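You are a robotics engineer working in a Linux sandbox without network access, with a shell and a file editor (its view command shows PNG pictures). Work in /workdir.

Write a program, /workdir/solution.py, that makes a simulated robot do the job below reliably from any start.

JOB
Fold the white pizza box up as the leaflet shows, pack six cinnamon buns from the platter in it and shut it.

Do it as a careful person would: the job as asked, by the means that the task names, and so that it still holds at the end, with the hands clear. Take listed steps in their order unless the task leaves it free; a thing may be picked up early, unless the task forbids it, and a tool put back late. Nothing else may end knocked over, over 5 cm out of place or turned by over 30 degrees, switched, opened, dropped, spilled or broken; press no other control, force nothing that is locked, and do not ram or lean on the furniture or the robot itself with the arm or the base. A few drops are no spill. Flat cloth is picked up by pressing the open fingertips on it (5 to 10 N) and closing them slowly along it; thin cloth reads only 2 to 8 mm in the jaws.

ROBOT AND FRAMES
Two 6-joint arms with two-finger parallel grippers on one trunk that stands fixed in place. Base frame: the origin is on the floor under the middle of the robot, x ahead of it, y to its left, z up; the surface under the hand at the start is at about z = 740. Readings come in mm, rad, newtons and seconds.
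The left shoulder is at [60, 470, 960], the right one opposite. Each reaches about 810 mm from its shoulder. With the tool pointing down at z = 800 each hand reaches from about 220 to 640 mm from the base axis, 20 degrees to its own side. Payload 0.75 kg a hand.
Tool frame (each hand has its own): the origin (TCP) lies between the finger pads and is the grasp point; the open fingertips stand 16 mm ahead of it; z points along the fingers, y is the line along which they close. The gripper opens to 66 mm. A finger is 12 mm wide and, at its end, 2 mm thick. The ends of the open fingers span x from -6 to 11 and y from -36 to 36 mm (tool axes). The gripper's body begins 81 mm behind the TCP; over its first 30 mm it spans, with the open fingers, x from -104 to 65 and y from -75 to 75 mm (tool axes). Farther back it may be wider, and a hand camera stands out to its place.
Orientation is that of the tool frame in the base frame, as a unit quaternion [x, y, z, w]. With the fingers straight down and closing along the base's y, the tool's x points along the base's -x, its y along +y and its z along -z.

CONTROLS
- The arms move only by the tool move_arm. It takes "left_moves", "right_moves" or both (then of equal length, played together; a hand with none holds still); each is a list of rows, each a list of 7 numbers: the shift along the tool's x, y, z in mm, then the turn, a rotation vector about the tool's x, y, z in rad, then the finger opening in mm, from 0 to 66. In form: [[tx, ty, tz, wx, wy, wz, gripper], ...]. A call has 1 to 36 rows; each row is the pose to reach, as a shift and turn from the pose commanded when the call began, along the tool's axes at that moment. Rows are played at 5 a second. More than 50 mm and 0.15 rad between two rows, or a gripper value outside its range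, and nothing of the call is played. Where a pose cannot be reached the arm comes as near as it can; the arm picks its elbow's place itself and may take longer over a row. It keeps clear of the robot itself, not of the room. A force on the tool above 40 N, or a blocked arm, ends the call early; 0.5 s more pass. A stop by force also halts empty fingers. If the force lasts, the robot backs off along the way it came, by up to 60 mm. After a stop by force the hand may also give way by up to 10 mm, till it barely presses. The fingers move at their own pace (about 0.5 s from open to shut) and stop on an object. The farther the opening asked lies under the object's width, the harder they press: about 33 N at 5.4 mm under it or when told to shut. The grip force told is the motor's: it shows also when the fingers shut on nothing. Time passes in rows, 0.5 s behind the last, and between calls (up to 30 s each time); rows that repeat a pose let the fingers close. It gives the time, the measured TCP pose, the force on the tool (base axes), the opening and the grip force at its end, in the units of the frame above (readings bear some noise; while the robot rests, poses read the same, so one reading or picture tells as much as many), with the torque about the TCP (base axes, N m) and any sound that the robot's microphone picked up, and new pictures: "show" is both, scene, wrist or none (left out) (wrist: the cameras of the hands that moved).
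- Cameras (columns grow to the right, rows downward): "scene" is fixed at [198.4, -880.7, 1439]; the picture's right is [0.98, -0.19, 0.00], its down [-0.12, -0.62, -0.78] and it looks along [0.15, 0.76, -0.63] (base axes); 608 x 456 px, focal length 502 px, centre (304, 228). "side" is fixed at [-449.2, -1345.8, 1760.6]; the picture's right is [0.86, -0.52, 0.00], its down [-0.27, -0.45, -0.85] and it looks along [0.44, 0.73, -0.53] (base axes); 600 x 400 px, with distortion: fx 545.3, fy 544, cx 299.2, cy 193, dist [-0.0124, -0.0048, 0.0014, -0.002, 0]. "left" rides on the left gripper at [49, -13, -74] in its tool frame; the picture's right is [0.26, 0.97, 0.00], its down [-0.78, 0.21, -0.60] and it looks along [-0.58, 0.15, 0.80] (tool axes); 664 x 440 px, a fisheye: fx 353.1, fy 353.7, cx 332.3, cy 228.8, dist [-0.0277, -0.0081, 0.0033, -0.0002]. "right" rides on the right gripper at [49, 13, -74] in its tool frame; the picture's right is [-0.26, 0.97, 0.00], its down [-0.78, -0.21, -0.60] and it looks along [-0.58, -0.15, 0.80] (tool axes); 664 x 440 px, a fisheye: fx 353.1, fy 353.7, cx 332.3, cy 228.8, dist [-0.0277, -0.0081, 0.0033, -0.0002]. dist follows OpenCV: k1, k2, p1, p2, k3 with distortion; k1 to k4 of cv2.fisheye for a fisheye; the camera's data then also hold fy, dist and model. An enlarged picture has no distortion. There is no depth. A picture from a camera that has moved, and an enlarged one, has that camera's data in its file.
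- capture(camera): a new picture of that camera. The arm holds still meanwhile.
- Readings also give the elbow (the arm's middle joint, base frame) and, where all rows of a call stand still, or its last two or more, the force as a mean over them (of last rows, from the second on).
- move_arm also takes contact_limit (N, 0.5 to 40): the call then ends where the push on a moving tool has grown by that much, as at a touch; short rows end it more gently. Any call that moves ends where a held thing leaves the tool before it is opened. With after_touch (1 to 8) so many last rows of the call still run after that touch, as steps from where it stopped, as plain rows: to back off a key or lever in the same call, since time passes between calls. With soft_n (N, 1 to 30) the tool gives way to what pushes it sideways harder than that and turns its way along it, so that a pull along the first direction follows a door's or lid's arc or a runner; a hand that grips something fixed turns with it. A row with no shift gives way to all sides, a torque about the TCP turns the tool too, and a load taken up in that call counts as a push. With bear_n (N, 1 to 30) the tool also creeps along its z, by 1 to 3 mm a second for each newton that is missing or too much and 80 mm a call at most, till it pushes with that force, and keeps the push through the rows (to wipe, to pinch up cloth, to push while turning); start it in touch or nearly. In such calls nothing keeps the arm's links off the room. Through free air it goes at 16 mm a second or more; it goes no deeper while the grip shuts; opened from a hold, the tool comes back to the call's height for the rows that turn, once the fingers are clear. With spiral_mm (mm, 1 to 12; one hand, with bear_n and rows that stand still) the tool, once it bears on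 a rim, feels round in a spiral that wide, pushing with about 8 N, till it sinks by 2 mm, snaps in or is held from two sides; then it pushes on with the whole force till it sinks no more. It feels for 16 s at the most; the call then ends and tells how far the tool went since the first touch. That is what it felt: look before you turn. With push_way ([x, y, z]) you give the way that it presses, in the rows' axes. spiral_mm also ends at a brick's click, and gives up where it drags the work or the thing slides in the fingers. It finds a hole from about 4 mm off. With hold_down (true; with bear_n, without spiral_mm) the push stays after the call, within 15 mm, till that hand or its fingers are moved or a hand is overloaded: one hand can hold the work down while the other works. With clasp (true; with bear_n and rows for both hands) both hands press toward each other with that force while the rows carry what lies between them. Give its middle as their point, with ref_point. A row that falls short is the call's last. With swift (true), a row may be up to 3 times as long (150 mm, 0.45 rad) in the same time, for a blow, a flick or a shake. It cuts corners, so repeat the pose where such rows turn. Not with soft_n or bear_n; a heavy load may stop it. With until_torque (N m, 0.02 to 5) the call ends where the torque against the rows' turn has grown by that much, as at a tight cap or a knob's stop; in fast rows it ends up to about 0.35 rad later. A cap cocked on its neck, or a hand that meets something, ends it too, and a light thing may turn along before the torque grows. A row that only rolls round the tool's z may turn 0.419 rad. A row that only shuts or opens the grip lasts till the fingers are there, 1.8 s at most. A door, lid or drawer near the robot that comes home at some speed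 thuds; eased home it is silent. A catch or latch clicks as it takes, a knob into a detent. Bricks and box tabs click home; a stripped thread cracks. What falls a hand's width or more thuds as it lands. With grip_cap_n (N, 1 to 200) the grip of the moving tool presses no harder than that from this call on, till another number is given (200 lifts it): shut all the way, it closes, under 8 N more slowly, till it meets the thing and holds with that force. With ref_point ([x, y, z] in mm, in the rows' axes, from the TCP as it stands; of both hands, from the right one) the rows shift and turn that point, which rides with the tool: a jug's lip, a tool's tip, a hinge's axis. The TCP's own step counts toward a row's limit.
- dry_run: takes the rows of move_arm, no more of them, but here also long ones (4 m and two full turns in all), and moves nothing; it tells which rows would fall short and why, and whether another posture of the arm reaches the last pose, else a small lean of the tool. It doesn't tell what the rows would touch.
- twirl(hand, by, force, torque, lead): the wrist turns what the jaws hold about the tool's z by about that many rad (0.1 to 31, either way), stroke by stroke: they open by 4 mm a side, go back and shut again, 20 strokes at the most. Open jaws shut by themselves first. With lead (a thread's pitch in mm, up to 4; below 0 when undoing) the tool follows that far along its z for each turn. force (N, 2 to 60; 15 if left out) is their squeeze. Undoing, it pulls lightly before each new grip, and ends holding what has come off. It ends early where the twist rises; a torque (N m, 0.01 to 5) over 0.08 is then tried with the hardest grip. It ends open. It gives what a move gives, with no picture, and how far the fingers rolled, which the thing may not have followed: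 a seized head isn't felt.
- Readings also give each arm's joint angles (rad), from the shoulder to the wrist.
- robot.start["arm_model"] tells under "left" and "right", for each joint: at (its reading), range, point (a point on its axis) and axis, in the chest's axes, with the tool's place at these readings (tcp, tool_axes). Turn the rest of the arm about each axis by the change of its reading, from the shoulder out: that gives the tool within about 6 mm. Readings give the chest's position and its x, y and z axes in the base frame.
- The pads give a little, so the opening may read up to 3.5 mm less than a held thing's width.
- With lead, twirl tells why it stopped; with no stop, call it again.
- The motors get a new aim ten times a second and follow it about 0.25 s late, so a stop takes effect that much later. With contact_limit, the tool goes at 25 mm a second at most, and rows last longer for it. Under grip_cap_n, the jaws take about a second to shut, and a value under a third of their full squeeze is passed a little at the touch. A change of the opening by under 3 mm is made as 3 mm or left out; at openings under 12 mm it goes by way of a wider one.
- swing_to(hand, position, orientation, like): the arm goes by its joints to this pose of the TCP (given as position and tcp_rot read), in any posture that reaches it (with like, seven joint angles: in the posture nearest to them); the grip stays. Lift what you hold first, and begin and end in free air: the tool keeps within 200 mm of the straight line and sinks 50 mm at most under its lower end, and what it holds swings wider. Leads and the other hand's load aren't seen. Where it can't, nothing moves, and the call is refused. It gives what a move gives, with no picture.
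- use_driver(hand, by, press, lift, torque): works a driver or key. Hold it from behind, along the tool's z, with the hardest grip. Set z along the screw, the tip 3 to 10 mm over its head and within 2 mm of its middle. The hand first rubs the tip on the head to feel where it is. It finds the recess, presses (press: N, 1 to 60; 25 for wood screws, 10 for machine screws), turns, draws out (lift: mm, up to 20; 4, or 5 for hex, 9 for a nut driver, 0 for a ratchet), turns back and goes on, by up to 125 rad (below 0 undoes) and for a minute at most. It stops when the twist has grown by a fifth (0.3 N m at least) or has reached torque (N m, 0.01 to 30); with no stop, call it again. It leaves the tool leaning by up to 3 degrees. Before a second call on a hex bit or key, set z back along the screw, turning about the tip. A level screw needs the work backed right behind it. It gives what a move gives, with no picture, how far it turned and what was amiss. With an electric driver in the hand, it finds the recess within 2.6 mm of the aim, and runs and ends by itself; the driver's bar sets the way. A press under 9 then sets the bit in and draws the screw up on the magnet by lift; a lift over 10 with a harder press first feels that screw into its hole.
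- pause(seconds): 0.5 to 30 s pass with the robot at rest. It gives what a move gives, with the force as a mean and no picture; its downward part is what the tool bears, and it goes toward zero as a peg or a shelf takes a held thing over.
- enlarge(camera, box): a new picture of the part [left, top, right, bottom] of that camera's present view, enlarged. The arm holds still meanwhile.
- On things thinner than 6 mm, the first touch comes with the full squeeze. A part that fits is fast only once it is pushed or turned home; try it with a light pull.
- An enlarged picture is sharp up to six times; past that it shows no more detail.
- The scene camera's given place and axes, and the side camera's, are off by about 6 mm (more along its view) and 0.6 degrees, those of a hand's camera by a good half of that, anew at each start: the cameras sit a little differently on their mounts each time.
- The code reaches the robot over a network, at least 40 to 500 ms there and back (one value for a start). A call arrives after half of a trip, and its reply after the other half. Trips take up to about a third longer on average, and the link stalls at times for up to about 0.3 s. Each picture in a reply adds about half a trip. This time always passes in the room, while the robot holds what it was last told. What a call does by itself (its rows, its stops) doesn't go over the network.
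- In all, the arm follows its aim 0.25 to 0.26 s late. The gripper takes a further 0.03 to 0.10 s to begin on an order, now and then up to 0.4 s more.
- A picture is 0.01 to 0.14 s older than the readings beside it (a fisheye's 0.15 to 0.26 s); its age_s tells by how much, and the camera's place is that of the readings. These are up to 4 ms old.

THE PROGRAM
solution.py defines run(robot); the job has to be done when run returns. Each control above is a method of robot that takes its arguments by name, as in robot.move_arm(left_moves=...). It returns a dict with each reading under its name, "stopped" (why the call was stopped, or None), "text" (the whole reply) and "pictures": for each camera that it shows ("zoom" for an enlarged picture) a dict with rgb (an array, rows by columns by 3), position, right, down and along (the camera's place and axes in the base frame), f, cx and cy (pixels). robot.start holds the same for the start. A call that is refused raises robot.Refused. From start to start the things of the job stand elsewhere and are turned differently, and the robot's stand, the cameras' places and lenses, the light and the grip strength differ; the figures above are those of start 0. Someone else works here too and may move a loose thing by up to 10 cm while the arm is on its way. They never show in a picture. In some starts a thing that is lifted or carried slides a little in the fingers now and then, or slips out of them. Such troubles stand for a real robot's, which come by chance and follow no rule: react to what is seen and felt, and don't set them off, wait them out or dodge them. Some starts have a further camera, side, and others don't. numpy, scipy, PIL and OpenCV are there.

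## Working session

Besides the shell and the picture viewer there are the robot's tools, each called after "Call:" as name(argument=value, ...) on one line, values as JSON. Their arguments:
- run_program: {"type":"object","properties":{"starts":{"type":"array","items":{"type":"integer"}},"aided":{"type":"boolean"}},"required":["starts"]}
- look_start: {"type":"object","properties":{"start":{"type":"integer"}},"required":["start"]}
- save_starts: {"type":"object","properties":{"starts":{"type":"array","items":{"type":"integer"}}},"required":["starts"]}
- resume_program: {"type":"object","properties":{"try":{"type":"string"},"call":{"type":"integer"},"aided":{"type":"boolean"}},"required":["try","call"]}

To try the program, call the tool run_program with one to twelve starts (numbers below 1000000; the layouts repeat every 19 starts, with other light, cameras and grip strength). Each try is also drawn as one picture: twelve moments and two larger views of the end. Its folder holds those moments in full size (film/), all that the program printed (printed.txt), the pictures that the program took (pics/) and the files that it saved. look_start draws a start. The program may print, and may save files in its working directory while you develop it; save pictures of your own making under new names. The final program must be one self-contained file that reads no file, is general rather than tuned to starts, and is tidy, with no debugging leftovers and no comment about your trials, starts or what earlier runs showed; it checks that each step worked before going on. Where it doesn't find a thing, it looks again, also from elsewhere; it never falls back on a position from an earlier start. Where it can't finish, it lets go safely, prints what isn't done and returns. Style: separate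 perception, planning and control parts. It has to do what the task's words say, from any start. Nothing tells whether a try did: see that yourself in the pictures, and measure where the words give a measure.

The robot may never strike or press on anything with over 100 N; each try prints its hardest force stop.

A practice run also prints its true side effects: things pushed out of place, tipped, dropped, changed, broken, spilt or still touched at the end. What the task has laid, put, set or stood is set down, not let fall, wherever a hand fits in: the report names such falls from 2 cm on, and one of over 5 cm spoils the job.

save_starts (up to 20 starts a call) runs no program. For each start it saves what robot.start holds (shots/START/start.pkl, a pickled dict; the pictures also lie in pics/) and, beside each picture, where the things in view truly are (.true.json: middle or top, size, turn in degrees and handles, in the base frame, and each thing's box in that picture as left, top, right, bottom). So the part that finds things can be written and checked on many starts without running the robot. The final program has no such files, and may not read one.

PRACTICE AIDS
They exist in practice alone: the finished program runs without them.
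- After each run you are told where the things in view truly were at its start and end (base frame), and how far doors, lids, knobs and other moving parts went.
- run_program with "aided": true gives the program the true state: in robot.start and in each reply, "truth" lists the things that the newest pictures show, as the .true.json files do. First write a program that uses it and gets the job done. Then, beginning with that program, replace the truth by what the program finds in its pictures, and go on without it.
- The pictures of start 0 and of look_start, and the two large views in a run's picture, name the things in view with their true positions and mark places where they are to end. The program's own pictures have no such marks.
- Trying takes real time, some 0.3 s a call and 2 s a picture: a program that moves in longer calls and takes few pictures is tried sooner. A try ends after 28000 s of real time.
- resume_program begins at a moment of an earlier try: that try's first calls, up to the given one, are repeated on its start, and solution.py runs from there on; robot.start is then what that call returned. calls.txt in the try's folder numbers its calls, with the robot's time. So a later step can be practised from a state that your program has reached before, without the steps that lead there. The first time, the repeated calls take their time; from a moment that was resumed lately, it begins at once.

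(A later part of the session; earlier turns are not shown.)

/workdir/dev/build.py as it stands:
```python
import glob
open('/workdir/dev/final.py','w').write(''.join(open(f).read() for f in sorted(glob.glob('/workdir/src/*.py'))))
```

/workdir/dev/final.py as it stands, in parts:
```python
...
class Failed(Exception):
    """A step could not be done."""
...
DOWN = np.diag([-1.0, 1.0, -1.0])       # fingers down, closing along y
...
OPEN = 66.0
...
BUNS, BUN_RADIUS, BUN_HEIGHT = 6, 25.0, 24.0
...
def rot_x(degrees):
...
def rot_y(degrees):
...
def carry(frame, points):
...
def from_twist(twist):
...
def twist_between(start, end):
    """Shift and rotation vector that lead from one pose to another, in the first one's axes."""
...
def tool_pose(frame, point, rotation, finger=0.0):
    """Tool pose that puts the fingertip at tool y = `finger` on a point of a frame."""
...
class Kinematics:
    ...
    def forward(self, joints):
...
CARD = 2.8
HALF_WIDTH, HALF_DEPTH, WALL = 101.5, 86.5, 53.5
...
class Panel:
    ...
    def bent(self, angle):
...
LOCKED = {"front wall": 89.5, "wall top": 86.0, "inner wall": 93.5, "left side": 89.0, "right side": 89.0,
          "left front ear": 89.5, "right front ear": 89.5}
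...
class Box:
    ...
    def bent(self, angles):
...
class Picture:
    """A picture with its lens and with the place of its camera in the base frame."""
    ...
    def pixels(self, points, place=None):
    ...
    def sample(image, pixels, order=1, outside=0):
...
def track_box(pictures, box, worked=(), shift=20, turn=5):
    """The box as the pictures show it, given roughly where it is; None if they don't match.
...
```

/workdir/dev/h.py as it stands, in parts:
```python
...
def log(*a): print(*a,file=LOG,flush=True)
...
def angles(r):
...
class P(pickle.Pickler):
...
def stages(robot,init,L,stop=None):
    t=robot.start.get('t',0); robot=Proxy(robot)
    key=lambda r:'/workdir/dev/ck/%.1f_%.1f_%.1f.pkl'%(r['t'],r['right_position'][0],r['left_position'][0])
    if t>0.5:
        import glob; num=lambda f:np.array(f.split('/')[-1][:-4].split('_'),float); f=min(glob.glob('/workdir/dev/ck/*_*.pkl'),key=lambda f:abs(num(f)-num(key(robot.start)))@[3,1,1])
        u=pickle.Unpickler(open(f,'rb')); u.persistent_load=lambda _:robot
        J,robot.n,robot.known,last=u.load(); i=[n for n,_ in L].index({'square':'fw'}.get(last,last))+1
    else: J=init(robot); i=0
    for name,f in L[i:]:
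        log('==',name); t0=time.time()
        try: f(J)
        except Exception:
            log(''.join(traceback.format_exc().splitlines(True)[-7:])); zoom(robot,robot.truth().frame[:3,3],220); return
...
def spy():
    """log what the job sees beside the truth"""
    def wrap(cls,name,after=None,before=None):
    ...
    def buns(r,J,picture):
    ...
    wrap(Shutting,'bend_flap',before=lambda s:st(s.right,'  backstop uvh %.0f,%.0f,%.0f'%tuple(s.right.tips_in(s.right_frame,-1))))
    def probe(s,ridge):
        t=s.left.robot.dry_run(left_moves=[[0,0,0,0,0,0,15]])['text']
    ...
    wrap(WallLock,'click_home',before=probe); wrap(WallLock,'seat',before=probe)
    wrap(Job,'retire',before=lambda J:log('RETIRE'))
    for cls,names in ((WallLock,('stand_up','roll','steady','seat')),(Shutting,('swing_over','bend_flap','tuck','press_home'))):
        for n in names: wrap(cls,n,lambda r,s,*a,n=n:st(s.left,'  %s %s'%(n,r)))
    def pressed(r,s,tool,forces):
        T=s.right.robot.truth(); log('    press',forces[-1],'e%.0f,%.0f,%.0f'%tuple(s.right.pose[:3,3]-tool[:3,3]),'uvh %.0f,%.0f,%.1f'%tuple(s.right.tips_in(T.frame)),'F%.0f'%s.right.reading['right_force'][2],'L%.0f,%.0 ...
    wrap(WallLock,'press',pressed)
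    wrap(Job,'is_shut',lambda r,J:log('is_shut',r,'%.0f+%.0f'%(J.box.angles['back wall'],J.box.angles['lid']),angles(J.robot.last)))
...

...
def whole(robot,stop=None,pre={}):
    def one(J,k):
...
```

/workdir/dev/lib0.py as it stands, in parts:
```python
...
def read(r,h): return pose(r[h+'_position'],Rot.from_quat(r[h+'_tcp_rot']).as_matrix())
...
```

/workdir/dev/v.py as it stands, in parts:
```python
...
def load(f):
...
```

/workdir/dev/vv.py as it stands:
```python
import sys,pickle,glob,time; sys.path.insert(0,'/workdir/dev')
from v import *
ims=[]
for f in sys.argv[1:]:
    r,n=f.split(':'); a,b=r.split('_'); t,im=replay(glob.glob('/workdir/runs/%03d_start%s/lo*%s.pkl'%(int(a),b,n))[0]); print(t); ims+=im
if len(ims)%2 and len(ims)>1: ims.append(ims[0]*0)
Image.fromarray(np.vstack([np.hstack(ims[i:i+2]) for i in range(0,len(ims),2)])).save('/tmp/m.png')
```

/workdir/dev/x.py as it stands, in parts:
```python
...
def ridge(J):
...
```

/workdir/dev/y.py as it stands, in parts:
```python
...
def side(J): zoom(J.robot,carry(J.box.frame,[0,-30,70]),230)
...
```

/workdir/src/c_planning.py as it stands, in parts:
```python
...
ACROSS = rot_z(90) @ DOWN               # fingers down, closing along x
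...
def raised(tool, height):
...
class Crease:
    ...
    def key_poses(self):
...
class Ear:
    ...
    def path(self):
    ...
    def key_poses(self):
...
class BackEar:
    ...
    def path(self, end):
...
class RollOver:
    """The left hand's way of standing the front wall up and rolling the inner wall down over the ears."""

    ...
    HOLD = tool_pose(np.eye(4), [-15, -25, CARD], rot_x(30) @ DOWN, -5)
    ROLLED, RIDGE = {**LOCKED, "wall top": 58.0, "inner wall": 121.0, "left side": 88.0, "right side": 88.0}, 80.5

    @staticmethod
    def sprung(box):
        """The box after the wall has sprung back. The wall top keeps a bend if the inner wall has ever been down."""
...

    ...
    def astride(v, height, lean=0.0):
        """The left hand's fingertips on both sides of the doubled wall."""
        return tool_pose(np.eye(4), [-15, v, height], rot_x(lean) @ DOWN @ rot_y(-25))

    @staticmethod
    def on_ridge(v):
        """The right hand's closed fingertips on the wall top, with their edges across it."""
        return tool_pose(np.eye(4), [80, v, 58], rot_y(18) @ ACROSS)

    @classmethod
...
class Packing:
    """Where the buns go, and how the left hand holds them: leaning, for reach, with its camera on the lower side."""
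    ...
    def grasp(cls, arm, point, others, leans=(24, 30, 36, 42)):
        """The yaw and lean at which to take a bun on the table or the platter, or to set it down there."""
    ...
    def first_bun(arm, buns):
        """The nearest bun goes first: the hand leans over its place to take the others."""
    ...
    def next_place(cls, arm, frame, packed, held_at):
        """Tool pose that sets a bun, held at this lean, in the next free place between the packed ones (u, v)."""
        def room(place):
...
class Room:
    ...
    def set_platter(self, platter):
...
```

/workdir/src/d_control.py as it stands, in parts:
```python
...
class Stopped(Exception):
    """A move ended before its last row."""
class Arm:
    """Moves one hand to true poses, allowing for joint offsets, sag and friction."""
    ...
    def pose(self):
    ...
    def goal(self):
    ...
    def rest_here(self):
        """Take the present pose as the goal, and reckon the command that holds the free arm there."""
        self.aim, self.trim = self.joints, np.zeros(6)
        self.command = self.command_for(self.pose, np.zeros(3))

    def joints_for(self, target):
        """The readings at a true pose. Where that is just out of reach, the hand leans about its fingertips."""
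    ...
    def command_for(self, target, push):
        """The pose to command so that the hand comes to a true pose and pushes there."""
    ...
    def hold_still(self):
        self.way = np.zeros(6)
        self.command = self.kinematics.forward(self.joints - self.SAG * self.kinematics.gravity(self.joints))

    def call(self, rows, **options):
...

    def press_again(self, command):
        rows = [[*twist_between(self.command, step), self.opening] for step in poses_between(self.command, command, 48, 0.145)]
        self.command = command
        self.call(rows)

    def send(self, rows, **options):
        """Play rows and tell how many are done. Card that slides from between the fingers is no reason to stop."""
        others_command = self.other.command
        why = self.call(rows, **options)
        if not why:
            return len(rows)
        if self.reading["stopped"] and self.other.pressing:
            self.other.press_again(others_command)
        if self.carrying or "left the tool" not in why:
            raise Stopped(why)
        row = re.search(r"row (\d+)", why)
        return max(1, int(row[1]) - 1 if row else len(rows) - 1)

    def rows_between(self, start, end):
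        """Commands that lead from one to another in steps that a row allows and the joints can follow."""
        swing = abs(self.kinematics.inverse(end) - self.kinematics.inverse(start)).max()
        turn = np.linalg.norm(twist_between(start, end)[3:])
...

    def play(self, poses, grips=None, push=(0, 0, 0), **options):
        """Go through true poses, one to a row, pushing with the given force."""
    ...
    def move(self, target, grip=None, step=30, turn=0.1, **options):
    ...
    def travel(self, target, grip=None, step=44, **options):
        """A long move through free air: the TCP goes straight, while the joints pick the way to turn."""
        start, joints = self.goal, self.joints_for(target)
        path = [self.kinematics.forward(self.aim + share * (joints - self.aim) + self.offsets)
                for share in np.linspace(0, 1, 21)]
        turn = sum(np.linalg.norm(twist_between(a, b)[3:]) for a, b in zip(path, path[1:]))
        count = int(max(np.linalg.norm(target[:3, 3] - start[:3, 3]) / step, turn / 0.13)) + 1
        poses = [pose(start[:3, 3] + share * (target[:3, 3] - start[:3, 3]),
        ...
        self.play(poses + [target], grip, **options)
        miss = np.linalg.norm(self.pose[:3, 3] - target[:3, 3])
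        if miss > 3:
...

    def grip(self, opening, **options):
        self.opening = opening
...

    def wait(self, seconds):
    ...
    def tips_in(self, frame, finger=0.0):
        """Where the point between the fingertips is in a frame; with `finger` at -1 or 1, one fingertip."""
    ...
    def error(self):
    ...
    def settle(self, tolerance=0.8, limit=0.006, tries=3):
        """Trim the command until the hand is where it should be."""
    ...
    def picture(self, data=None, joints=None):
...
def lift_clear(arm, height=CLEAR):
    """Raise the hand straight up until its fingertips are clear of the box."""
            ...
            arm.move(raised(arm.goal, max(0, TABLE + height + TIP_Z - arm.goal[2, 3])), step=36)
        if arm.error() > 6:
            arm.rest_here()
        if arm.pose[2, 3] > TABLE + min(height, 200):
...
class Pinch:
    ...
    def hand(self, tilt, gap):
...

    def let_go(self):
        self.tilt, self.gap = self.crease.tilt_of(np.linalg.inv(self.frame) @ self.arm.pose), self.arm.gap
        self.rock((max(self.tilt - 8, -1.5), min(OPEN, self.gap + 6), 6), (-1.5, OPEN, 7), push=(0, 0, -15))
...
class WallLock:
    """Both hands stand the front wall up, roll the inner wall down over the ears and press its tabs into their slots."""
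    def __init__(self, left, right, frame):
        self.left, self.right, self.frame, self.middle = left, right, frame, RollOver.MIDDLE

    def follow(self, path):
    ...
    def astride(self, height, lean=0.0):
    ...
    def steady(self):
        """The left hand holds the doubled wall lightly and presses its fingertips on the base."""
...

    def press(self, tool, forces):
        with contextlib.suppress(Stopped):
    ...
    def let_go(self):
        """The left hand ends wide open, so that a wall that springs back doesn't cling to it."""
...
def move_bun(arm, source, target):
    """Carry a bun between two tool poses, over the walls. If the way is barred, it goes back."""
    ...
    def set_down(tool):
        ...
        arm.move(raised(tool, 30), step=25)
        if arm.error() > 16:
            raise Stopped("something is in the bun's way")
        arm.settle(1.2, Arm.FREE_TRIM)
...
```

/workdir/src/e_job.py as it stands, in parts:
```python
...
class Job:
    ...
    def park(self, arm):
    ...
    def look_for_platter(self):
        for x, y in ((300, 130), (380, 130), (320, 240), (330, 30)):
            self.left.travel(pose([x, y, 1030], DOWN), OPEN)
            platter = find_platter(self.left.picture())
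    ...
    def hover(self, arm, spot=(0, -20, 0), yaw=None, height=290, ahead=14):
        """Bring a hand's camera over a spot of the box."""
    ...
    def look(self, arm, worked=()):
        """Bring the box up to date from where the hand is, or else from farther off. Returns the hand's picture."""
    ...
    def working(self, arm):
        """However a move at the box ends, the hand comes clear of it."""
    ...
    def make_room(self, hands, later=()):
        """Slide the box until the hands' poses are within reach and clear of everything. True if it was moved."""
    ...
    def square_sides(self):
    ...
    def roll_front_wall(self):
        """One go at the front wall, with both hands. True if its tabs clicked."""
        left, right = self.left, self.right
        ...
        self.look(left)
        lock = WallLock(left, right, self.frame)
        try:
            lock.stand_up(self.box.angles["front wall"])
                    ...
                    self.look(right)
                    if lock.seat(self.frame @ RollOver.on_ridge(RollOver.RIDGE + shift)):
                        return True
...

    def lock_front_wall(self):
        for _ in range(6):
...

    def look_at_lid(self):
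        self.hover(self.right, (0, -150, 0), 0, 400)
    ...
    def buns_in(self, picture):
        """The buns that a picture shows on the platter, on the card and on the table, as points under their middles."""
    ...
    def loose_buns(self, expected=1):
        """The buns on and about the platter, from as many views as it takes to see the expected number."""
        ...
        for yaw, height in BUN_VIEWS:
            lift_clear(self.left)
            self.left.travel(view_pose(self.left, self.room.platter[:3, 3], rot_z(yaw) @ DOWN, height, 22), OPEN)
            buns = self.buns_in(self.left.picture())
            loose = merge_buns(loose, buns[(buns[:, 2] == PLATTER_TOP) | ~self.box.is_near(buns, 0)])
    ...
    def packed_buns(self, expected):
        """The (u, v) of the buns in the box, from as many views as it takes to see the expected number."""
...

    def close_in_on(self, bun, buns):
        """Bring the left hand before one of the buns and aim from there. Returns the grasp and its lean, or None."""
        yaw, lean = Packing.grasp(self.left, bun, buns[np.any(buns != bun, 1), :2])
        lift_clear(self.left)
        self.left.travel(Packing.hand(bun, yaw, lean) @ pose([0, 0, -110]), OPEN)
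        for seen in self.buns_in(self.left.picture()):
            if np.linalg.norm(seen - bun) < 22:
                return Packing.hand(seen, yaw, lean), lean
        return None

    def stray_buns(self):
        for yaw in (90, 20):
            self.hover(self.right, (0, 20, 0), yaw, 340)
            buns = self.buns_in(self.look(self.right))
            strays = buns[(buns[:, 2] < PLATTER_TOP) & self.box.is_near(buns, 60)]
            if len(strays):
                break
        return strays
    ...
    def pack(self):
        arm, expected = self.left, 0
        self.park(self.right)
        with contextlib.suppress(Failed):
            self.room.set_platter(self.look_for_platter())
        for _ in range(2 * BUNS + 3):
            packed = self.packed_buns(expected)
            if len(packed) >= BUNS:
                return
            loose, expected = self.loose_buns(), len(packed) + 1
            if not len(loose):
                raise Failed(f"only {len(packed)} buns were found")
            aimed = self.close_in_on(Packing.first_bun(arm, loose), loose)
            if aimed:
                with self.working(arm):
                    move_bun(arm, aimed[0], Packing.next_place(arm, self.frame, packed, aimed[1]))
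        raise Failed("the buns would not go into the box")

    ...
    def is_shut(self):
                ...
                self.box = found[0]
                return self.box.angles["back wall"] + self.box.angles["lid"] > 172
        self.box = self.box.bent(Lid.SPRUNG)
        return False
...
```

```bash
cd /workdir; cat dev/ed.py
python3 - <<'E'
import sys; sys.path.insert(0,'dev')
def sub(f,a,b):
    s=open(f).read(); assert s.count(a)==1,(s.count(a),a); open(f,'w').write(s.replace(a,b))
def between(f,a,b,new):
    s=open(f).read(); i=s.index(a); j=s.index(b,i); open(f,'w').write(s[:i]+new+s[j:])
D='src/d_control.py'; E='src/e_job.py'; C='src/c_planning.py'
sub(D,'''        self.aim, self.trim = self.joints, np.zeros(6)
        self.command = self.command_for(self.pose, np.zeros(3))
''','''        self.aim, self.trim, self.unsure = self.joints, np.zeros(6), True
        self.command = self.command_for(self.pose, np.zeros(3))
''')
sub(D,'''        self.way = np.zeros(6)
        self.command = self.kinematics.forward(self.joints - self.SAG''','''        self.way, self.unsure = np.zeros(6), True
        self.command = self.kinematics.forward(self.joints - self.SAG''')
between(D,'    def press_again(self','    def rows_between','''    def press_again(self, command):
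        for _ in range(3):
            rows = [[*twist_between(self.command, step), self.opening] for step in self.rows_between(self.command, command)]
            self.command = command
            if "left the tool" not in (self.call(rows) or ""):
                return

    def send(self, rows, **options):
        """Play rows and tell how many are done. Card that slides from between the fingers is no reason to stop."""
        others_command = self.other.command
        why = self.call(rows, **options)
        if not why:
            return len(rows)
        if self.reading["stopped"] and self.other.pressing and f"({self.other.side} hand): the force" not in why:
            self.other.press_again(others_command)
        if self.carrying or "left the tool" not in why:
            raise Stopped(why)
        row = re.search(r"row (\\d+)", why)
        return max(1, int(row[1]) - 1 if row else len(rows) - 1)

''')
sub(D,'''        """A long move through free air: the TCP goes straight, while the joints pick the way to turn."""
        start, joints = self.goal, self.joints_for(target)
''','''        """A long move through free air: the TCP goes straight, while the joints pick the way to turn.

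        What the hand misses by at the end is partly friction, and partly an error in the reckoned command.
        """
        start, joints, self.trim = self.goal, self.joints_for(target), np.zeros(6)
''')
between(D,'        miss = np.linalg.norm(self.pose[:3, 3] - target[:3, 3])','    def grip(self','''        error = twist_between(self.goal, self.pose) * (0.9 if self.unsure else 0.3)
        self.command, self.unsure = self.command @ from_twist(error), False
        if np.linalg.norm(error[:3]) > 5:
            self.move(target)

''')
sub(D,'        if arm.error() > 6:\n','        if arm.error() > 14:\n')
between(D,'    def press(self, tool, forces):','    def let_go(self):\n        """The left hand ends','''    def press(self, ridge, force):
        self.right.play([raised(ridge, -force / 8)] * 3, 0, (0, 0, -force))

    def press_hard(self, ridge):
        """Press until the force reads just short of the robot's limit."""
        force = 16
        while force < self.most_force and (missing := 36 - self.right.reading["right_force"][2]) > 2:
            force = min(force + min(missing / 2, 4), self.most_force)
            try:
                self.press(ridge, force)
            except Stopped:
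                self.most_force, force = force - 2, force - 8

    def is_on(self, ridge):
        """Fingertips that miss the ridge sink too low."""
        return abs(self.right.pose[2, 3] - ridge[2, 3] - 1) < 6

    def click_home(self, ridge):
        """The left hand squeezes the tabs over the slots and lets them go while the right one presses."""
        left, clicks = self.left, self.left.clicks + self.right.clicks
        left.trim = np.zeros(6)
        left.play([self.astride(5)] * 3 + [self.astride(14, 2)] * 3, 15)
        for squeeze in (9, 12, 16, 16):
            with contextlib.suppress(Stopped):
                self.press(ridge, 16)
                left.grip(0, grip_cap_n=squeeze)
                self.press_hard(ridge)
                left.grip(15)
                left.wait(1)
            if left.clicks + self.right.clicks > clicks:
                return True
            if not self.is_on(ridge):
                break
        self.steady()
        return False

    def seat(self, ridge):
        """Press the tabs into their slots. True at a click. The right hand comes and goes clear of the left one."""
        right, aside = self.right, pose([0, -90, 50]) @ ridge
        right.travel(aside, 0, grip_cap_n=20)
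        try:
            right.travel(raised(ridge, 20))
            right.move(raised(ridge, 6))
            right.settle(1)
            self.press(ridge, 14)
            return self.is_on(ridge) and self.click_home(ridge)
        finally:
            right.move(raised(ridge, 20))
            right.move(aside)

''')
sub(D,'''        self.left, self.right, self.frame, self.middle = left, right, frame, RollOver.MIDDLE
''','''        self.left, self.right, self.frame = left, right, frame
        self.middle, self.most_force = RollOver.MIDDLE, 30
''')
sub(C,'''        return tool_pose(np.eye(4), [-15, v, height], rot_x(lean) @ DOWN @ rot_y(-25))

    @staticmethod
    def on_ridge(v):
        """The right hand's closed fingertips on the wall top, with their edges across it."""
        return tool_pose(np.eye(4), [80, v, 58], rot_y(18) @ ACROSS)
''','''        return tool_pose(np.eye(4), [-27, v, height], rot_x(lean) @ DOWN @ rot_y(-25))

    @staticmethod
    def on_ridge(v, left_at=-27):
        """The right hand's closed fingertips on the wall top, with their edges across it, and clear of the left hand."""
        return tool_pose(np.eye(4), [np.clip(left_at + 107, 80, 90), v, 58], rot_y(18) @ ACROSS)
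''')
sub(C,'"right side": 88.0}, 80.5','"right side": 88.0}, 81.5')
sub(E,'RollOver.on_ridge(RollOver.RIDGE + shift))','RollOver.on_ridge(RollOver.RIDGE + shift, left.tips_in(self.frame)[0]))')
between(E,'    def lock_front_wall(self):','    def look_at_lid','''    def is_locked(self):
        self.hover(self.right, (0, 20, 0), None, 320, 18)
        self.look(self.right, ["front wall"])
        return abs(self.box.angles["front wall"] - 90) < 7

    def lock_front_wall(self):
        attempts = 0
        while not self.is_locked():
            attempts += 1
            if attempts > 6:
                raise Failed("the front wall would not lock")
            self.square_sides()
            self.make_room(RollOver.key_poses(self.left, self.right))
            self.hover(self.right)
            self.look(self.right)
            with self.working(self.left), self.working(self.right):
                self.roll_front_wall()
            self.park(self.left)
        self.box = self.box.bent(LOCKED)

''')
sub(E,'''        """One go at the front wall, with both hands. True if its tabs clicked."""''','''        """One go at the front wall, with both hands."""''')
sub(E,'''        lock = WallLock(left, right, self.frame)
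''','''        lock, clicked = WallLock(left, right, self.frame), False
''')
between(E,'                    if lock.seat(self.frame','    def is_locked','''                    ridge = RollOver.on_ridge(RollOver.RIDGE + shift, left.tips_in(self.frame)[0])
                    clicked = lock.seat(self.frame @ ridge)
                    if clicked:
                        break
        finally:
            self.box = self.box.bent(LOCKED) if clicked else RollOver.sprung(self.box)
            lock.let_go()

''')
between(E,'    def close_in_on','    def stray_buns','''    def close_in_on(self, bun, buns):
        """Bring the left hand's fingertips just over one of the buns, aiming anew on the way.

        Returns the grasp and its lean, or None if the bun is no longer there.
        """
        arm = self.left
        yaw, lean = Packing.grasp(arm, bun, buns[np.any(buns != bun, 1), :2])
        lift_clear(arm)
        for distance, tolerance in ((110, 22), (40, 12)):
            arm.travel(Packing.hand(bun, yaw, lean) @ pose([0, 0, -distance]), OPEN)
            arm.settle(2, Arm.FREE_TRIM, 1)
            bun = next((seen for seen in self.buns_in(arm.picture()) if np.linalg.norm(seen - bun) < tolerance), None)
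            if bun is None:
                return None
        return Packing.hand(bun, yaw, lean), lean

''')
sub(E,'''        arm, expected = self.left, 0
        self.park(self.right)
        with contextlib.suppress(Failed):
            self.room.set_platter(self.look_for_platter())
        for _ in range(2 * BUNS + 3):
            packed = self.packed_buns(expected)
            if len(packed) >= BUNS:
                return
            loose, expected = self.loose_buns(), len(packed) + 1
            if not len(loose):
                raise Failed(f"only {len(packed)} buns were found")
            aimed = self.close_in_on(Packing.first_bun(arm, loose), loose)
            if aimed:
                with self.working(arm):
                    move_bun(arm, aimed[0], Packing.next_place(arm, self.frame, packed, aimed[1]))
''','''        arm, expected, smooth = self.left, 0, False
        self.park(self.right)
        for _ in range(3 * BUNS):
            packed = self.packed_buns(expected)
            if len(packed) >= BUNS:
                return
            if not smooth or len(packed) < expected:
                with contextlib.suppress(Failed):
                    self.room.set_platter(self.look_for_platter())
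            loose = self.loose_buns()
            if not len(loose):
                raise Failed(f"only {len(packed)} buns were found")
            aimed = self.close_in_on(Packing.first_bun(arm, loose), loose)
            expected, smooth = len(packed) + bool(aimed), bool(aimed)
            if aimed:
                with self.working(arm):
                    move_bun(arm, aimed[0], Packing.next_place(arm, self.frame, packed, aimed[1]))
''')
sub(E,'''        for x, y in ((300, 130), (380, 130), (320, 240), (330, 30)):
''','''        lift_clear(self.left)
        for x, y in ((300, 130), (380, 130), (320, 240), (330, 30)):
''')
sub(D,'''        if arm.error() > 16:
            raise''','''        if arm.error() > 16 and arm.pose[2, 3] > arm.goal[2, 3] - 6:
            raise''')
H='dev/h.py'
between(H,'    def probe(s,ridge):','    wrap(Job,\'retire\'','')
sub(H,"def pressed(r,s,tool,forces):","def pressed(r,s,tool,forces=0):")
sub(H,"log('    press',forces[-1],","log('    press',forces,")
sub(H,"    wrap(WallLock,'press',pressed)","    wrap(WallLock,'press',lambda r,s,tool,f:f<=16 and pressed(r,s,tool,f)); wrap(WallLock,'press_hard',pressed)\n    wrap(Job,'close_in_on',lambda r,J,b,*a:r is None and log('  bun gone',b))\n    tr=Arm.travel\n    def travel(s,*a,**k):\n        tr(s,*a,**k)\n        if np.linalg.norm(s.pose[:3,3]-s.goal[:3,3])>8: log('   miss',s.side[0],'%.0f,%.0f,%.0f'%tuple(s.pose[:3,3]-s.goal[:3,3]))\n    Arm.travel=travel")
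sub(H,"        J,robot.n,robot.known,last=u.load();","        J,robot.n,robot.known,last=u.load(); [setattr(A,'unsure',getattr(A,'unsure',False)) for A in (J.left,J.right)];")
E
python3 dev/build.py; sed -n '/^def search_place/,/^def card_likeness/p' src/b_perception.py; sed -n '/^class Edges/,/^def search_place/p' src/b_perception.py; ls runs/088_start43/look12*
```

```text
def sub(p,*pairs):
    p='/workdir/'+p; s=open(p).read()
    for a,b in pairs:
        assert s.count(a)==1,(p,a,s.count(a)); s=s.replace(a,b)
    open(p,'w').write(s)
def between(p,a,b,new):
    p='/workdir/'+p; s=open(p).read(); i=s.index(a); j=s.index(b,i) if b else len(s)
    open(p,'w').write(s[:i]+new+s[j:])
def search_place(pictures, box, names, shift, turn, count=8):
    """The place near the given one at which the named panels best match the pictures."""
    shifts = np.array(list(itertools.product(*[np.linspace(-shift, shift, 2 * count + 1)] * 2, [0])))
    yaws = box.yaw + np.linspace(-turn, turn, 2 * count + 1)
    scores = np.zeros((len(yaws), len(shifts)))
    for picture in pictures:
        edges = Edges(picture, box, names)
        local = carry(np.linalg.inv(box.frame), edges.points)
        width = max(2.0, 0.7 * shift / count * picture.lens[0] / np.linalg.norm(box.frame[:3, 3] - picture.place[:3, 3]))
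        scores += [edges.contrast(picture.pixels(carry(on_table(box.x, box.y, yaw), local) + shifts[:, None]), width).sum(1)
                   for yaw in yaws]
    row, column = np.unravel_index(scores.argmax(), scores.shape)
    return box.moved(box.x + shifts[column, 0], box.y + shifts[column, 1], yaws[row])


def search_angle(pictures, box, hinge, worked):
    """The box with the angle of this hinge that best matches the pictures. If it wasn't worked, it has likely moved little."""
    names = [name for name in hanging_on([hinge]) if name == hinge or name not in worked]

    def score(angle, width):
        views = [Edges(picture, box.bent({hinge: angle}), names) for picture in pictures]
        matches = [np.maximum(edges.contrast(edges.pixels, width), edges.contrast(edges.pixels, 2)) for edges in views]
        return np.sum(np.concatenate(matches) - 0.4) - (hinge not in worked) * 0.15 * abs(angle - box.angles[hinge])

    rough = sorted(range(0, 113, 4), key=lambda angle: -score(angle, 5))[:2]
    best = max({angle + step for angle in rough for step in range(-2, 3)}, key=lambda angle: score(angle, 2))
    return box.bent({hinge: best}) if score(best, 2) > 3 else box


def fit_box(pictures, box, worked):
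    """Fit the box's place and angles from a rough start. Returns the box, its frame, and each panel's agreeing points."""
    places = [picture.place for picture in pictures]
    spread = ([1.0] * 3 + [0.002] * 3) * len(pictures) + [8, 8, 2]
    doubtful = [PANELS[name].parent for name in worked if name.endswith("front ear")] + list(worked)
    for _ in range(2):
        for hinge in doubtful:
            box = search_angle(pictures, box, hinge, worked)
        loose = [name for name in HINGES if name in worked or box.is_loose(name)]
        box = fit_edges(pictures, box, loose, spread + [4] * len(loose), (6, 5, 4, 3, 2))[0]
        views = [Edges(picture, box) for picture in pictures]
        votes = {name: np.concatenate([edges.agreement[edges.owners == name] for edges in views]) for name in PANELS}
        doubtful = [name for name in loose if name in worked or len(votes[name]) > 5 and votes[name].mean() < 0.35]
        frame = places[0] @ np.linalg.inv(pictures[0].place) @ box.frame
        for picture, place in zip(pictures, places):
            picture.place = place
        if not doubtful:
            break
    return box, frame, votes


def track_box(pictures, box, worked=(), shift=20, turn=5):
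    """The box as the pictures show it, given roughly where it is; None if they don't match.

    The hinges named in `worked` may have any angle and have to be in sight. Beside the box comes the
    frame in which the hand that took the first picture will meet it.
    """
    starts = [box]
    for names in ([name for name in PANELS if name not in hanging_on(worked)], PANELS)[:1 + bool(worked)]:
        start = search_place(pictures, box, names, shift, turn)
        if all(np.hypot(start.x - other.x, start.y - other.y) + 2 * abs(start.yaw - other.yaw) > 5 for other in starts):
            starts.append(start)
    box, frame, votes = max((fit_box(pictures, start, worked) for start in starts),
                            key=lambda fit: np.sum(np.concatenate(list(fit[2].values())) - 0.5))
    agreement = np.concatenate(list(votes.values()))
    flaps = [np.concatenate([votes[name] for name in hanging_on([hinge])]) for hinge in worked]
    seen = all(flap.sum() > 5 and flap.mean() > 0.45 for flap in flaps)
    return (box, frame) if seen and agreement.sum() > 45 and agreement.mean() > 0.68 else None


def card_likeness(rgb):
class Edges:
    """The points of the box's edges that a picture should show between white card and anything else."""

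    def __init__(self, picture, box, names=PANELS):
        frames, eye, panels = box.panel_frames(), picture.place[:3, 3], [PANELS[name] for name in names]
        owners = np.concatenate([[panel.name] * len(panel.points) for panel in panels])
        local = np.concatenate([panel.points for panel in panels])
        in_hole = np.concatenate([panel.in_hole for panel in panels])
        points = np.concatenate([carry(frames[panel.name], panel.points) for panel in panels])
        tangents = np.concatenate([panel.tangents @ frames[panel.name][:3, :3].T for panel in panels])
        outward = np.concatenate([panel.normals @ frames[panel.name][:3, :3].T for panel in panels])
        rays, distance = unit(points - eye), np.linalg.norm(points - eye, axis=1)
        across = unit(np.cross(rays, tangents))
        across *= np.where(np.sum(across * outward, 1) < 0, -1, 1)[:, None]
        near_in, white_in = box.first_hits(eye, rays - across * 0.4 / picture.lens[0])
        near_out, white_out = box.first_hits(eye, rays + across * 0.4 / picture.lens[0])
        white_out *= ~in_hole
        in_view = (np.minimum(near_in, near_out) > distance - 6) & (box.first_hits(eye, rays)[0] > distance - 1)
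        pixels, normals = pixel_normals(picture, points, tangents, across * np.where(white_in > white_out, 1, -1)[:, None])
        keep = (white_in != white_out) & in_view & picture.shows(pixels)
        self.picture, self.owners, self.local = picture, owners[keep], local[keep]
        self.least = np.where(abs(white_in - white_out) < 1, 0.5, 0)[keep]      # what an edge at a shaded face counts if missing
        self.points, self.pixels, self.normals = points[keep], pixels[keep], normals[keep]

    def shifts(self, frames, place):
        """How far the points would move along their normals, with these panel frames and this place of the camera."""
        points = np.zeros_like(self.local)
        for name in set(self.owners):
            points[self.owners == name] = carry(frames[name], self.local[self.owners == name])
        return np.sum((self.picture.pixels(points, place) - self.pixels) * self.normals, 1)

    def contrast(self, pixels, width):
        """How much whiter the picture is on the card's side of each point, from 0 to 1."""
        inside, outside = (self.picture.sample(self.picture.whiteness, pixels + k * width * self.normals, 0)
                           for k in (-1, 1))
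        drop = (inside - outside) / np.maximum(inside, 0.3)
        return np.where(self.picture.shows(pixels), np.clip((drop - 0.15) / 0.35, 0.7 * self.least, 1), 0.3)

    def measure(self, reach):
        """How far the picture's edges lie from the points, and which were found."""
        offsets, fall = self.picture.steps(self.picture.whiteness, self.pixels, self.normals, reach)
        return offsets, (fall > 0.04) & self.picture.shows(self.pixels + self.normals * offsets[:, None])

    def agreement(self):
        offsets, found = self.measure(3)
        return np.maximum(found & (abs(offsets) < 1.2), self.least)


def fit_edges(pictures, box, hinges, spread, reaches):
    """Fit each camera's place (6 numbers), the box's place (3) and some hinges to the pictures' edges.

    `spread` is how far each number may be off. The pictures take the fitted places. Returns the box and the covariance.
    """
    places, spread = [picture.place for picture in pictures], np.asarray(spread, float)

    def state(change):
        twists, (x, y, yaw, *turns) = np.split(change * spread, [6 * len(places)])
        angles = {name: box.angles[name] + turn for name, turn in zip(hinges, turns)}
        return (box.moved(box.x + x, box.y + y, box.yaw + yaw).bent(angles),
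                [place @ from_twist(twist) for place, twist in zip(places, twists.reshape(-1, 6))])

    def shifts(views, change):
        moved, cameras = state(change)
        frames = moved.panel_frames()
        return np.concatenate([edges.shifts(frames, camera) for edges, camera in zip(views, cameras)])

    fitted, change, information = box, np.zeros(len(spread)), np.eye(len(spread))
    for reach in reaches:
        views = [Edges(picture, fitted) for picture in pictures]
        offsets, found = np.hstack([edges.measure(reach) for edges in views])
        slopes = np.stack([shifts(views, change + 0.01 * axis) / 0.01 for axis in np.eye(len(change))], 1)
        step, scale = np.zeros(len(change)), max(0.4, reach / 4)
        for _ in range(5):
            weights = found / (scale ** 2 + (slopes @ step - offsets) ** 2) / 4
            information = slopes.T @ (slopes * weights[:, None]) + np.eye(len(change))
            step = np.linalg.solve(information, slopes.T @ (weights * offsets) - change)
        change = change + step
        fitted, cameras = state(change)
        for picture, camera in zip(pictures, cameras):
            picture.place = camera
    return fitted, np.linalg.inv(information) * np.outer(spread, spread)


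def search_place(pictures, box, names, shift, turn, count=8):
runs/088_start43/look1203.pkl
runs/088_start43/look1206.pkl
runs/088_start43/look1239.pkl
runs/088_start43/look1242.pkl
runs/088_start43/look1245.pkl
runs/088_start43/look1256.pkl
runs/088_start43/look1259.pkl
runs/088_start43/look1262.pkl
runs/088_start43/look1273.pkl
runs/088_start43/look1276.pkl
runs/088_start43/look1279.pkl
runs/088_start43/look1290.pkl
```

```bash
cd /workdir; python3 dev/vv.py 88_43:1239 88_43:1256 88_43:1290 88_44:1015 2>&1 | tail; ls runs/088_start44/look10*
```

```text
1239 2.1s  d10,-2,-0 z-1.6 lf 84/92 rlw 89/93 llw 96/90 n233 0.86
1256 1.1s  d7,-3,-0 z-1.6 l 81/94 rlw 89/93 llw 79/89 n213 0.77
1290 1.1s  d7,-2,-0 z-1.0 l 83/94 rlw 89/93 n229 0.76
1015 2.0s  d-1,-6,-1 z-2.5  n217 0.88
runs/088_start44/look1015.pkl
```

View /tmp/m.png

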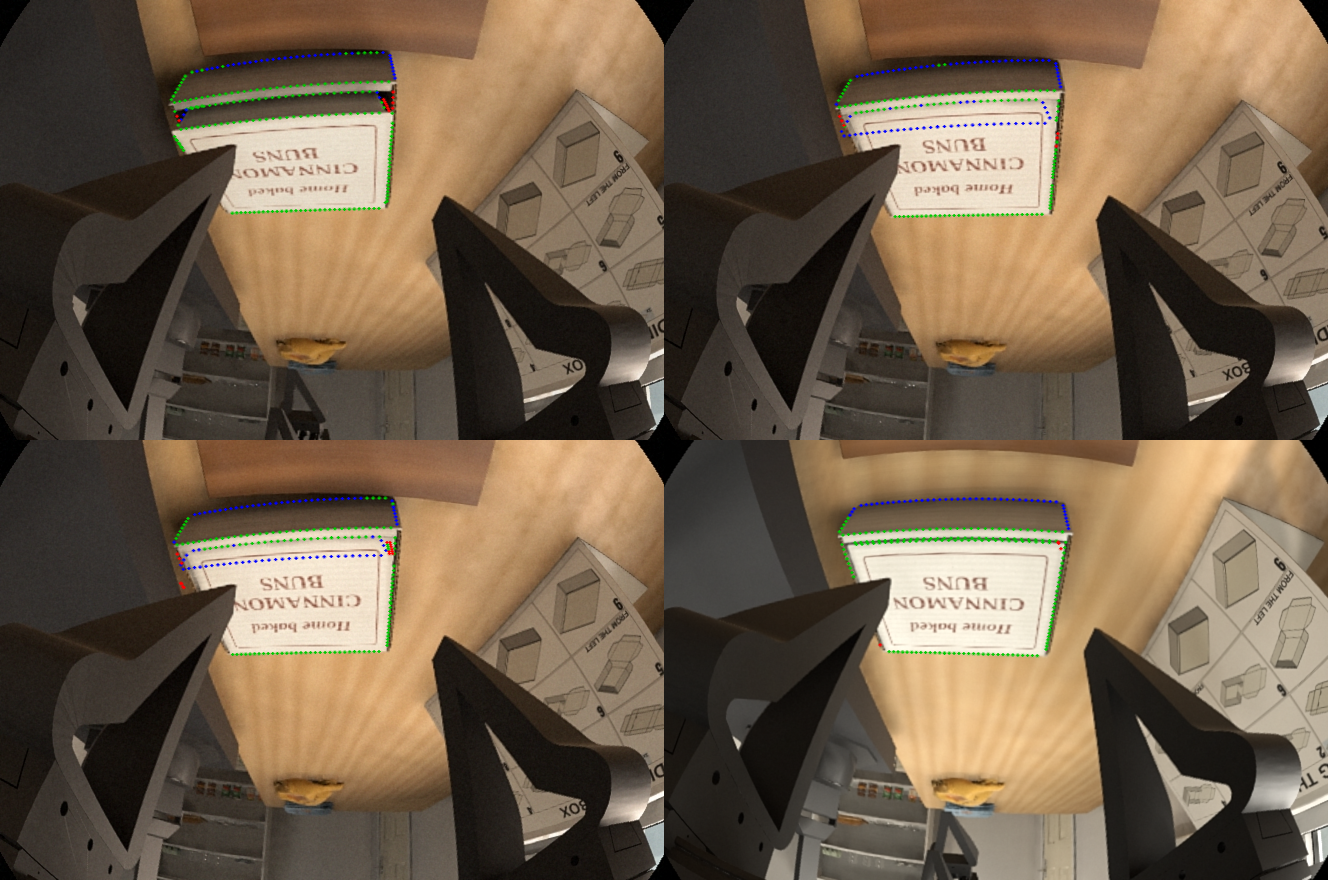

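```bash
cd /workdir; cat > dev/t_shut.py <<'E'
import pickle,glob,numpy as np,sys
sys.path.insert(0,'/workdir/dev')
from final import *
for f in sorted(glob.glob('runs/0[89][0-9]_*/look*.pkl')):
    if int(f[-8:-4])<900: continue
    pics,box,a,T=pickle.load(open(f,'rb'))
    if not a or a[0]!=['lid']: continue
    P=[Picture(*p) for p in pics]; r=track_box(P,box,*a)
    if r is None: print(f[5:],'LOST',round(T.angles['lid'])); continue
    b,frame=r; p=P[0]
    L=lambda v,h:np.median(p.sample(p.rgb[...,1],p.pixels(carry(frame,[(u,v,h) for u in range(-60,61,10)]))))
    mid=max(L(55,57),L(45,57))
    print(f[5:],'true %.0f fit %.0f'%(T.angles['lid']+T.angles['back wall'],b.angles['lid']+b.angles['back wall']),'wall %.2f'%(L(88,30)/mid),'rim',' '.join('%.2f'%(L(v,57)/mid) for v in (82,76,73,70,67)))
E
python3 dev/t_shut.py
```

```text
Traceback (most recent call last):
  File "/workdir/dev/t_shut.py", line 6, in <module>
    pics,box,a,T=pickle.load(open(f,'rb'))
    ^^^^^^^^^^^^
ValueError: too many values to unpack (expected 4)
```

```bash
cd /workdir; sed -i "s/0\[89\]\[0-9\]_/08[4-9]_/" dev/t_shut.py; python3 dev/t_shut.py
```

```text
084_start11/look1092.pkl true 180 fit 174 wall 0.47 rim 0.97 0.99 1.00 1.00 0.99
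084_start14/look1223.pkl true 180 fit 174 wall 0.38 rim 0.79 0.75 0.87 0.92 0.93
084_start15/look1008.pkl true 180 fit 173 wall 0.44 rim 0.89 0.71 0.95 0.99 1.00
084_start16/look1080.pkl true 44 fit 203 wall 0.90 rim 1.29 0.37 0.54 0.61 0.70
084_start16/look1084.pkl true 44 fit 178 wall 1.29 rim 2.31 1.46 1.41 1.24 1.05
084_start16/look1104.pkl LOST 40
084_start16/look1108.pkl true 48 fit 178 wall 2.15 rim 1.43 1.35 1.15 0.80 0.61
084_start16/look1134.pkl LOST 42
084_start16/look1138.pkl true 52 fit 178 wall 1.03 rim 2.00 1.29 1.30 1.20 1.09
084_start16/look1158.pkl true 53 fit 163 wall 0.88 rim 1.56 0.40 0.50 0.68 0.60
084_start16/look1162.pkl true 53 fit 178 wall 0.96 rim 1.99 1.28 1.27 1.15 1.01
084_start17/look1051.pkl true 180 fit 180 wall 0.35 rim 0.87 0.61 0.92 0.98 1.00
084_start4/look1006.pkl true 180 fit 180 wall 0.37 rim 0.85 0.59 0.89 0.96 0.99
084_start5/look1226.pkl LOST 37
084_start5/look1230.pkl true 42 fit 178 wall 1.83 rim 1.32 1.16 0.93 0.54 0.69
084_start5/look1253.pkl LOST 40
084_start5/look1257.pkl true 44 fit 178 wall 0.51 rim 1.93 1.45 1.32 1.29 0.82
084_start5/look1277.pkl LOST 42
084_start5/look1281.pkl true 46 fit 178 wall 0.56 rim 2.16 1.58 1.55 1.41 1.01
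084_start5/look1301.pkl LOST 43
084_start5/look1305.pkl true 47 fit 178 wall 1.97 rim 1.44 1.21 0.84 0.57 0.66
084_start6/look1035.pkl true 179 fit 179 wall 0.51 rim 0.91 0.45 0.90 0.97 1.00
086_start19/look1094.pkl true 181 fit 174 wall 0.39 rim 0.89 0.88 0.95 0.99 0.96
086_start20/look0980.pkl true 180 fit 179 wall 0.42 rim 0.95 0.68 1.00 1.00 1.00
086_start21/look1148.pkl true 180 fit 180 wall 0.38 rim 0.91 0.84 0.95 1.00 1.00
086_start22/look1053.pkl true 180 fit 174 wall 0.48 rim 0.92 0.80 0.97 0.99 1.00
086_start24/look1128.pkl true 180 fit 180 wall 0.29 rim 0.82 0.73 0.91 0.98 0.99
086_start26/look1130.pkl true 181 fit 174 wall 0.35 rim 0.89 0.87 0.96 0.99 0.98
086_start27/look1031.pkl true 180 fit 174 wall 0.36 rim 0.90 0.78 0.95 0.99 0.99
086_start28/look1081.pkl true 180 fit 181 wall 0.42 rim 0.97 0.94 1.00 1.00 1.00
086_start31/look1140.pkl true 180 fit 180 wall 0.38 rim 0.88 0.76 0.94 0.99 0.99
086_start32/look1196.pkl true 131 fit 175 wall 0.72 rim 1.52 0.61 0.64 0.65 0.71
086_start32/look1200.pkl true 131 fit 178 wall 1.10 rim 2.44 2.02 1.88 1.71 1.23
086_start32/look1220.pkl true 131 fit 174 wall 0.66 rim 1.48 0.43 0.57 0.57 0.62
086_start32/look1224.pkl true 131 fit 178 wall 0.95 rim 2.19 1.81 1.76 1.56 1.23
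086_start32/look1244.pkl true 131 fit 171 wall 0.67 rim 1.65 0.42 0.51 0.64 0.62
086_start32/look1248.pkl LOST 45
086_start32/look1268.pkl true 131 fit 171 wall 0.63 rim 1.69 0.56 0.57 0.64 0.77
086_start32/look1272.pkl true 131 fit 178 wall 0.68 rim 1.91 1.61 1.52 1.34 0.92
086_start37/look1155.pkl true 180 fit 180 wall 0.37 rim 0.84 0.72 0.91 0.97 0.97
088_start41/look1068.pkl true 180 fit 180 wall 0.38 rim 0.85 0.49 0.89 0.96 0.99
088_start43/look1239.pkl true 172 fit 172 wall 0.29 rim 0.61 0.20 0.26 0.31 0.35
088_start43/look1256.pkl true 181 fit 171 wall 0.31 rim 0.89 0.90 0.96 0.98 0.83
088_start43/look1273.pkl true 181 fit 171 wall 0.30 rim 0.88 0.90 0.97 0.98 0.82
088_start43/look1290.pkl true 181 fit 173 wall 0.31 rim 0.92 0.90 0.96 0.98 0.87
088_start44/look1015.pkl true 181 fit 181 wall 0.38 rim 0.88 0.83 0.93 0.99 0.98
088_start45/look1070.pkl true 181 fit 181 wall 0.32 rim 0.89 0.89 0.96 0.99 0.99
088_start48/look1108.pkl true 180 fit 173 wall 0.37 rim 0.82 0.90 0.97 1.00 0.97
088_start49/look1021.pkl true 180 fit 180 wall 0.42 rim 0.97 0.65 1.00 1.00 1.00
088_start51/look1184.pkl true 180 fit 180 wall 0.46 rim 0.97 0.78 1.00 1.00 1.00
088_start52/look1092.pkl true 181 fit 174 wall 0.39 rim 0.88 0.78 0.93 0.98 0.99
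088_start53/look1109.pkl true 180 fit 174 wall 0.35 rim 0.86 0.93 0.98 0.99 0.96
088_start54/look1026.pkl true 181 fit 174 wall 0.43 rim 0.86 0.87 0.95 0.99 0.97
```

```bash
cd /workdir; python3 - <<'E'
import sys; sys.path.insert(0,'dev')
from ed import *
sub('src/b_perception.py',('''def card_likeness(rgb):''','''def lid_is_down(picture, box, frame):
    """Seen from the front, a lid that stands ajar shows its shaded flap where a shut one has its lit rim."""
    strips = carry(frame, [[(u, v, WALL + CARD) for u in range(-60, 61, 10)] for v in (71, 55, 45, 30)])
    rim, *middle = np.median(picture.sample(picture.rgb[..., 1], picture.pixels(strips)), 1)
    return box.angles["back wall"] + box.angles["lid"] > 165 and 0.75 < rim / max(middle) < 1.2


def card_likeness(rgb):'''))
sub('src/e_job.py',('''                return self.box.angles["back wall"] + self.box.angles["lid"] > 172
''','''                return lid_is_down(picture, *found)
'''))
sub('dev/t_shut.py',("    print(f[5:],'true","    print(f[5:16],round(T.angles['lid']+T.angles['back wall']),lid_is_down(p,b,frame),end='; '); continue\n    print(f[5:],'true"))
E
python3 dev/build.py; python3 dev/t_shut.py; cat > solution.py <<'E'
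import sys; sys.path.insert(0,'/workdir/dev')
from h import *
spy()
def run(robot): whole(robot)
E
```

```text
084_start11 180 True; 084_start14 180 True; 084_start15 180 True; 084_start16 44 False; 084_start16 44 True; 084_start16/look1104.pkl LOST 40
084_start16 48 False; 084_start16/look1134.pkl LOST 42
084_start16 52 True; 084_start16 53 False; 084_start16 53 True; 084_start17 180 True; 084_start4/ 180 True; 084_start5/look1226.pkl LOST 37
084_start5/ 42 False; 084_start5/look1253.pkl LOST 40
084_start5/ 44 True; 084_start5/look1277.pkl LOST 42
084_start5/ 46 True; 084_start5/look1301.pkl LOST 43
084_start5/ 47 False; 084_start6/ 179 True; 086_start19 181 True; 086_start20 180 True; 086_start21 180 True; 086_start22 180 True; 086_start24 180 True; 086_start26 181 True; 086_start27 180 True; 086_start28 180 True; 086_start31 180 True; 086_start32 131 False; 086_start32 131 False; 086_start32 131 False; 086_start32 131 False; 086_start32 131 False; 086_start32/look1248.pkl LOST 45
086_start32 131 False; 086_start32 131 True; 086_start37 180 True; 088_start41 180 True; 088_start43 172 False; 088_start43 181 True; 088_start43 181 True; 088_start43 181 True; 088_start44 181 True; 088_start45 181 True; 088_start48 180 True; 088_start49 180 True; 088_start51 180 True; 088_start52 181 True; 088_start53 180 True; 088_start54 181 True; 
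```

Call:
resume_program(try="088_start41", call=859, aided=true)

```text
start 41: the program ran to its end; ended at 1789 s after 229 calls; force stops 0; side effects: none; picture: runs/091_start41/film.png
truly, at the start (base frame, mm): white pizza box middle [350.0, -173.0, 741.0], turned 168.0 degrees; cinnamon bun middle [358.0, 104.0, 762.0], turned -65.0 degrees; white pizza box inside top [350.0, -174.0, 743.0], turned 168.0 degrees; cinnamon bun middle [273.0, 98.0, 762.0], turned 161.0 degrees; cinnamon bun middle [437.0, 194.0, 762.0], turned 2.0 degrees; cinnamon bun middle [367.0, -80.0, 755.0], turned -19.0 degrees; cinnamon bun middle [443.0, 110.0, 762.0], turned 69.0 degrees; cinnamon bun middle [353.0, 188.0, 762.0], turned -132.0 degrees; white pizza box left side middle [475.0, -200.0, 741.0], turned to 0.0 degrees (shut 90.0, open 0.0); white pizza box front wall middle [374.0, -62.0, 741.0], turned to -0.0 degrees (shut 90.0, open 0.0); white pizza box back wall middle [326.0, -283.0, 741.0], turned to -0.0 degrees (shut 90.0, open 0.0); white pizza box wall top middle [380.0, -33.0, 741.0], turned to 0.0 degrees (shut 90.0, open 0.0); white pizza box left front ear middle [499.0, -90.0, 741.0], turned to 0.0 degrees (shut 90.0, open 0.0); white pizza box right side middle [225.0, -146.0, 741.0], turned to 0.0 degrees (shut 90.0, open 0.0); white pizza box left back ear middle [451.0, -310.0, 741.0], turned to 0.0 degrees (shut 90.0, open 0.0); white pizza box inner wall middle [387.0, -4.0, 741.0], turned to -0.0 degrees (shut 90.0, open 0.0)
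truly, at the end (base frame, mm): white pizza box middle [317.0, -95.0, 741.0], turned -177.0 degrees; cinnamon bun middle [377.0, -135.0, 755.0], turned 26.0 degrees; white pizza box inside top [317.0, -97.0, 743.0], turned -177.0 degrees; cinnamon bun middle [259.0, -133.0, 755.0], turned -159.0 degrees; cinnamon bun middle [319.0, -135.0, 755.0], turned -150.0 degrees; platter middle [356.0, 146.0, 745.0], turned -86.0 degrees; white pizza box wall top middle [313.0, -12.0, 795.0], turned to 86.2 degrees (shut 90.0, open 0.0); white pizza box front wall middle [312.0, -9.0, 768.0], turned to 89.5 degrees (shut 90.0, open 0.0); white pizza box inner wall middle [313.0, -16.0, 769.0], turned to 93.0 degrees (shut 90.0, open 0.0); white pizza box lid flap middle [313.0, -20.0, 771.0], turned to 86.8 degrees (shut 90.0, open 0.0); white pizza box lid middle [318.0, -102.0, 794.0], turned to 93.0 degrees (shut 90.0, open 0.0); white pizza box left lid wing middle [414.0, -94.0, 773.0], turned to 90.4 degrees (shut 90.0, open 0.0); white pizza box left side middle [419.0, -90.0, 768.0], turned to 89.4 degrees (shut 90.0, open 0.0); white pizza box right lid wing middle [221.0, -105.0, 773.0], turned to 91.0 degrees (shut 90.0, open 0.0); white pizza box right side middle [216.0, -101.0, 768.0], turned to 89.4 degrees (shut 90.0, open 0.0)
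truly, parts that move: white pizza box left side turns from 90 (shut) to 0 (open) degrees: 0 at the start, 0 to 89.4 on the way, 89.4 at the end; white pizza box front wall turns from 90 (shut) to 0 (open) degrees: -0 at the start, -0 to 90.5 on the way, 89.5 at the end; white pizza box back wall turns from 90 (shut) to 0 (open) degrees: -0 at the start, -0 to 90.5 on the way, 87 at the end; white pizza box wall top turns from 90 (shut) to 0 (open) degrees: 0 at the start, 0 to 87.5 on the way, 86.2 at the end; white pizza box left front ear turns from 90 (shut) to 0 (open) degrees: 0 at the start, 0 to 0 on the way, 0 at the end; white pizza box right side turns from 90 (shut) to 0 (open) degrees: 0 at the start, 0 to 89.4 on the way, 89.4 at the end; white pizza box left back ear turns from 90 (shut) to 0 (open) degrees: 0 at the start, 0 to 90.1 on the way, 89.4 at the end; white pizza box inner wall turns from 90 (shut) to 0 (open) degrees: -0 at the start, -0 to 93 on the way, 93 at the end
```

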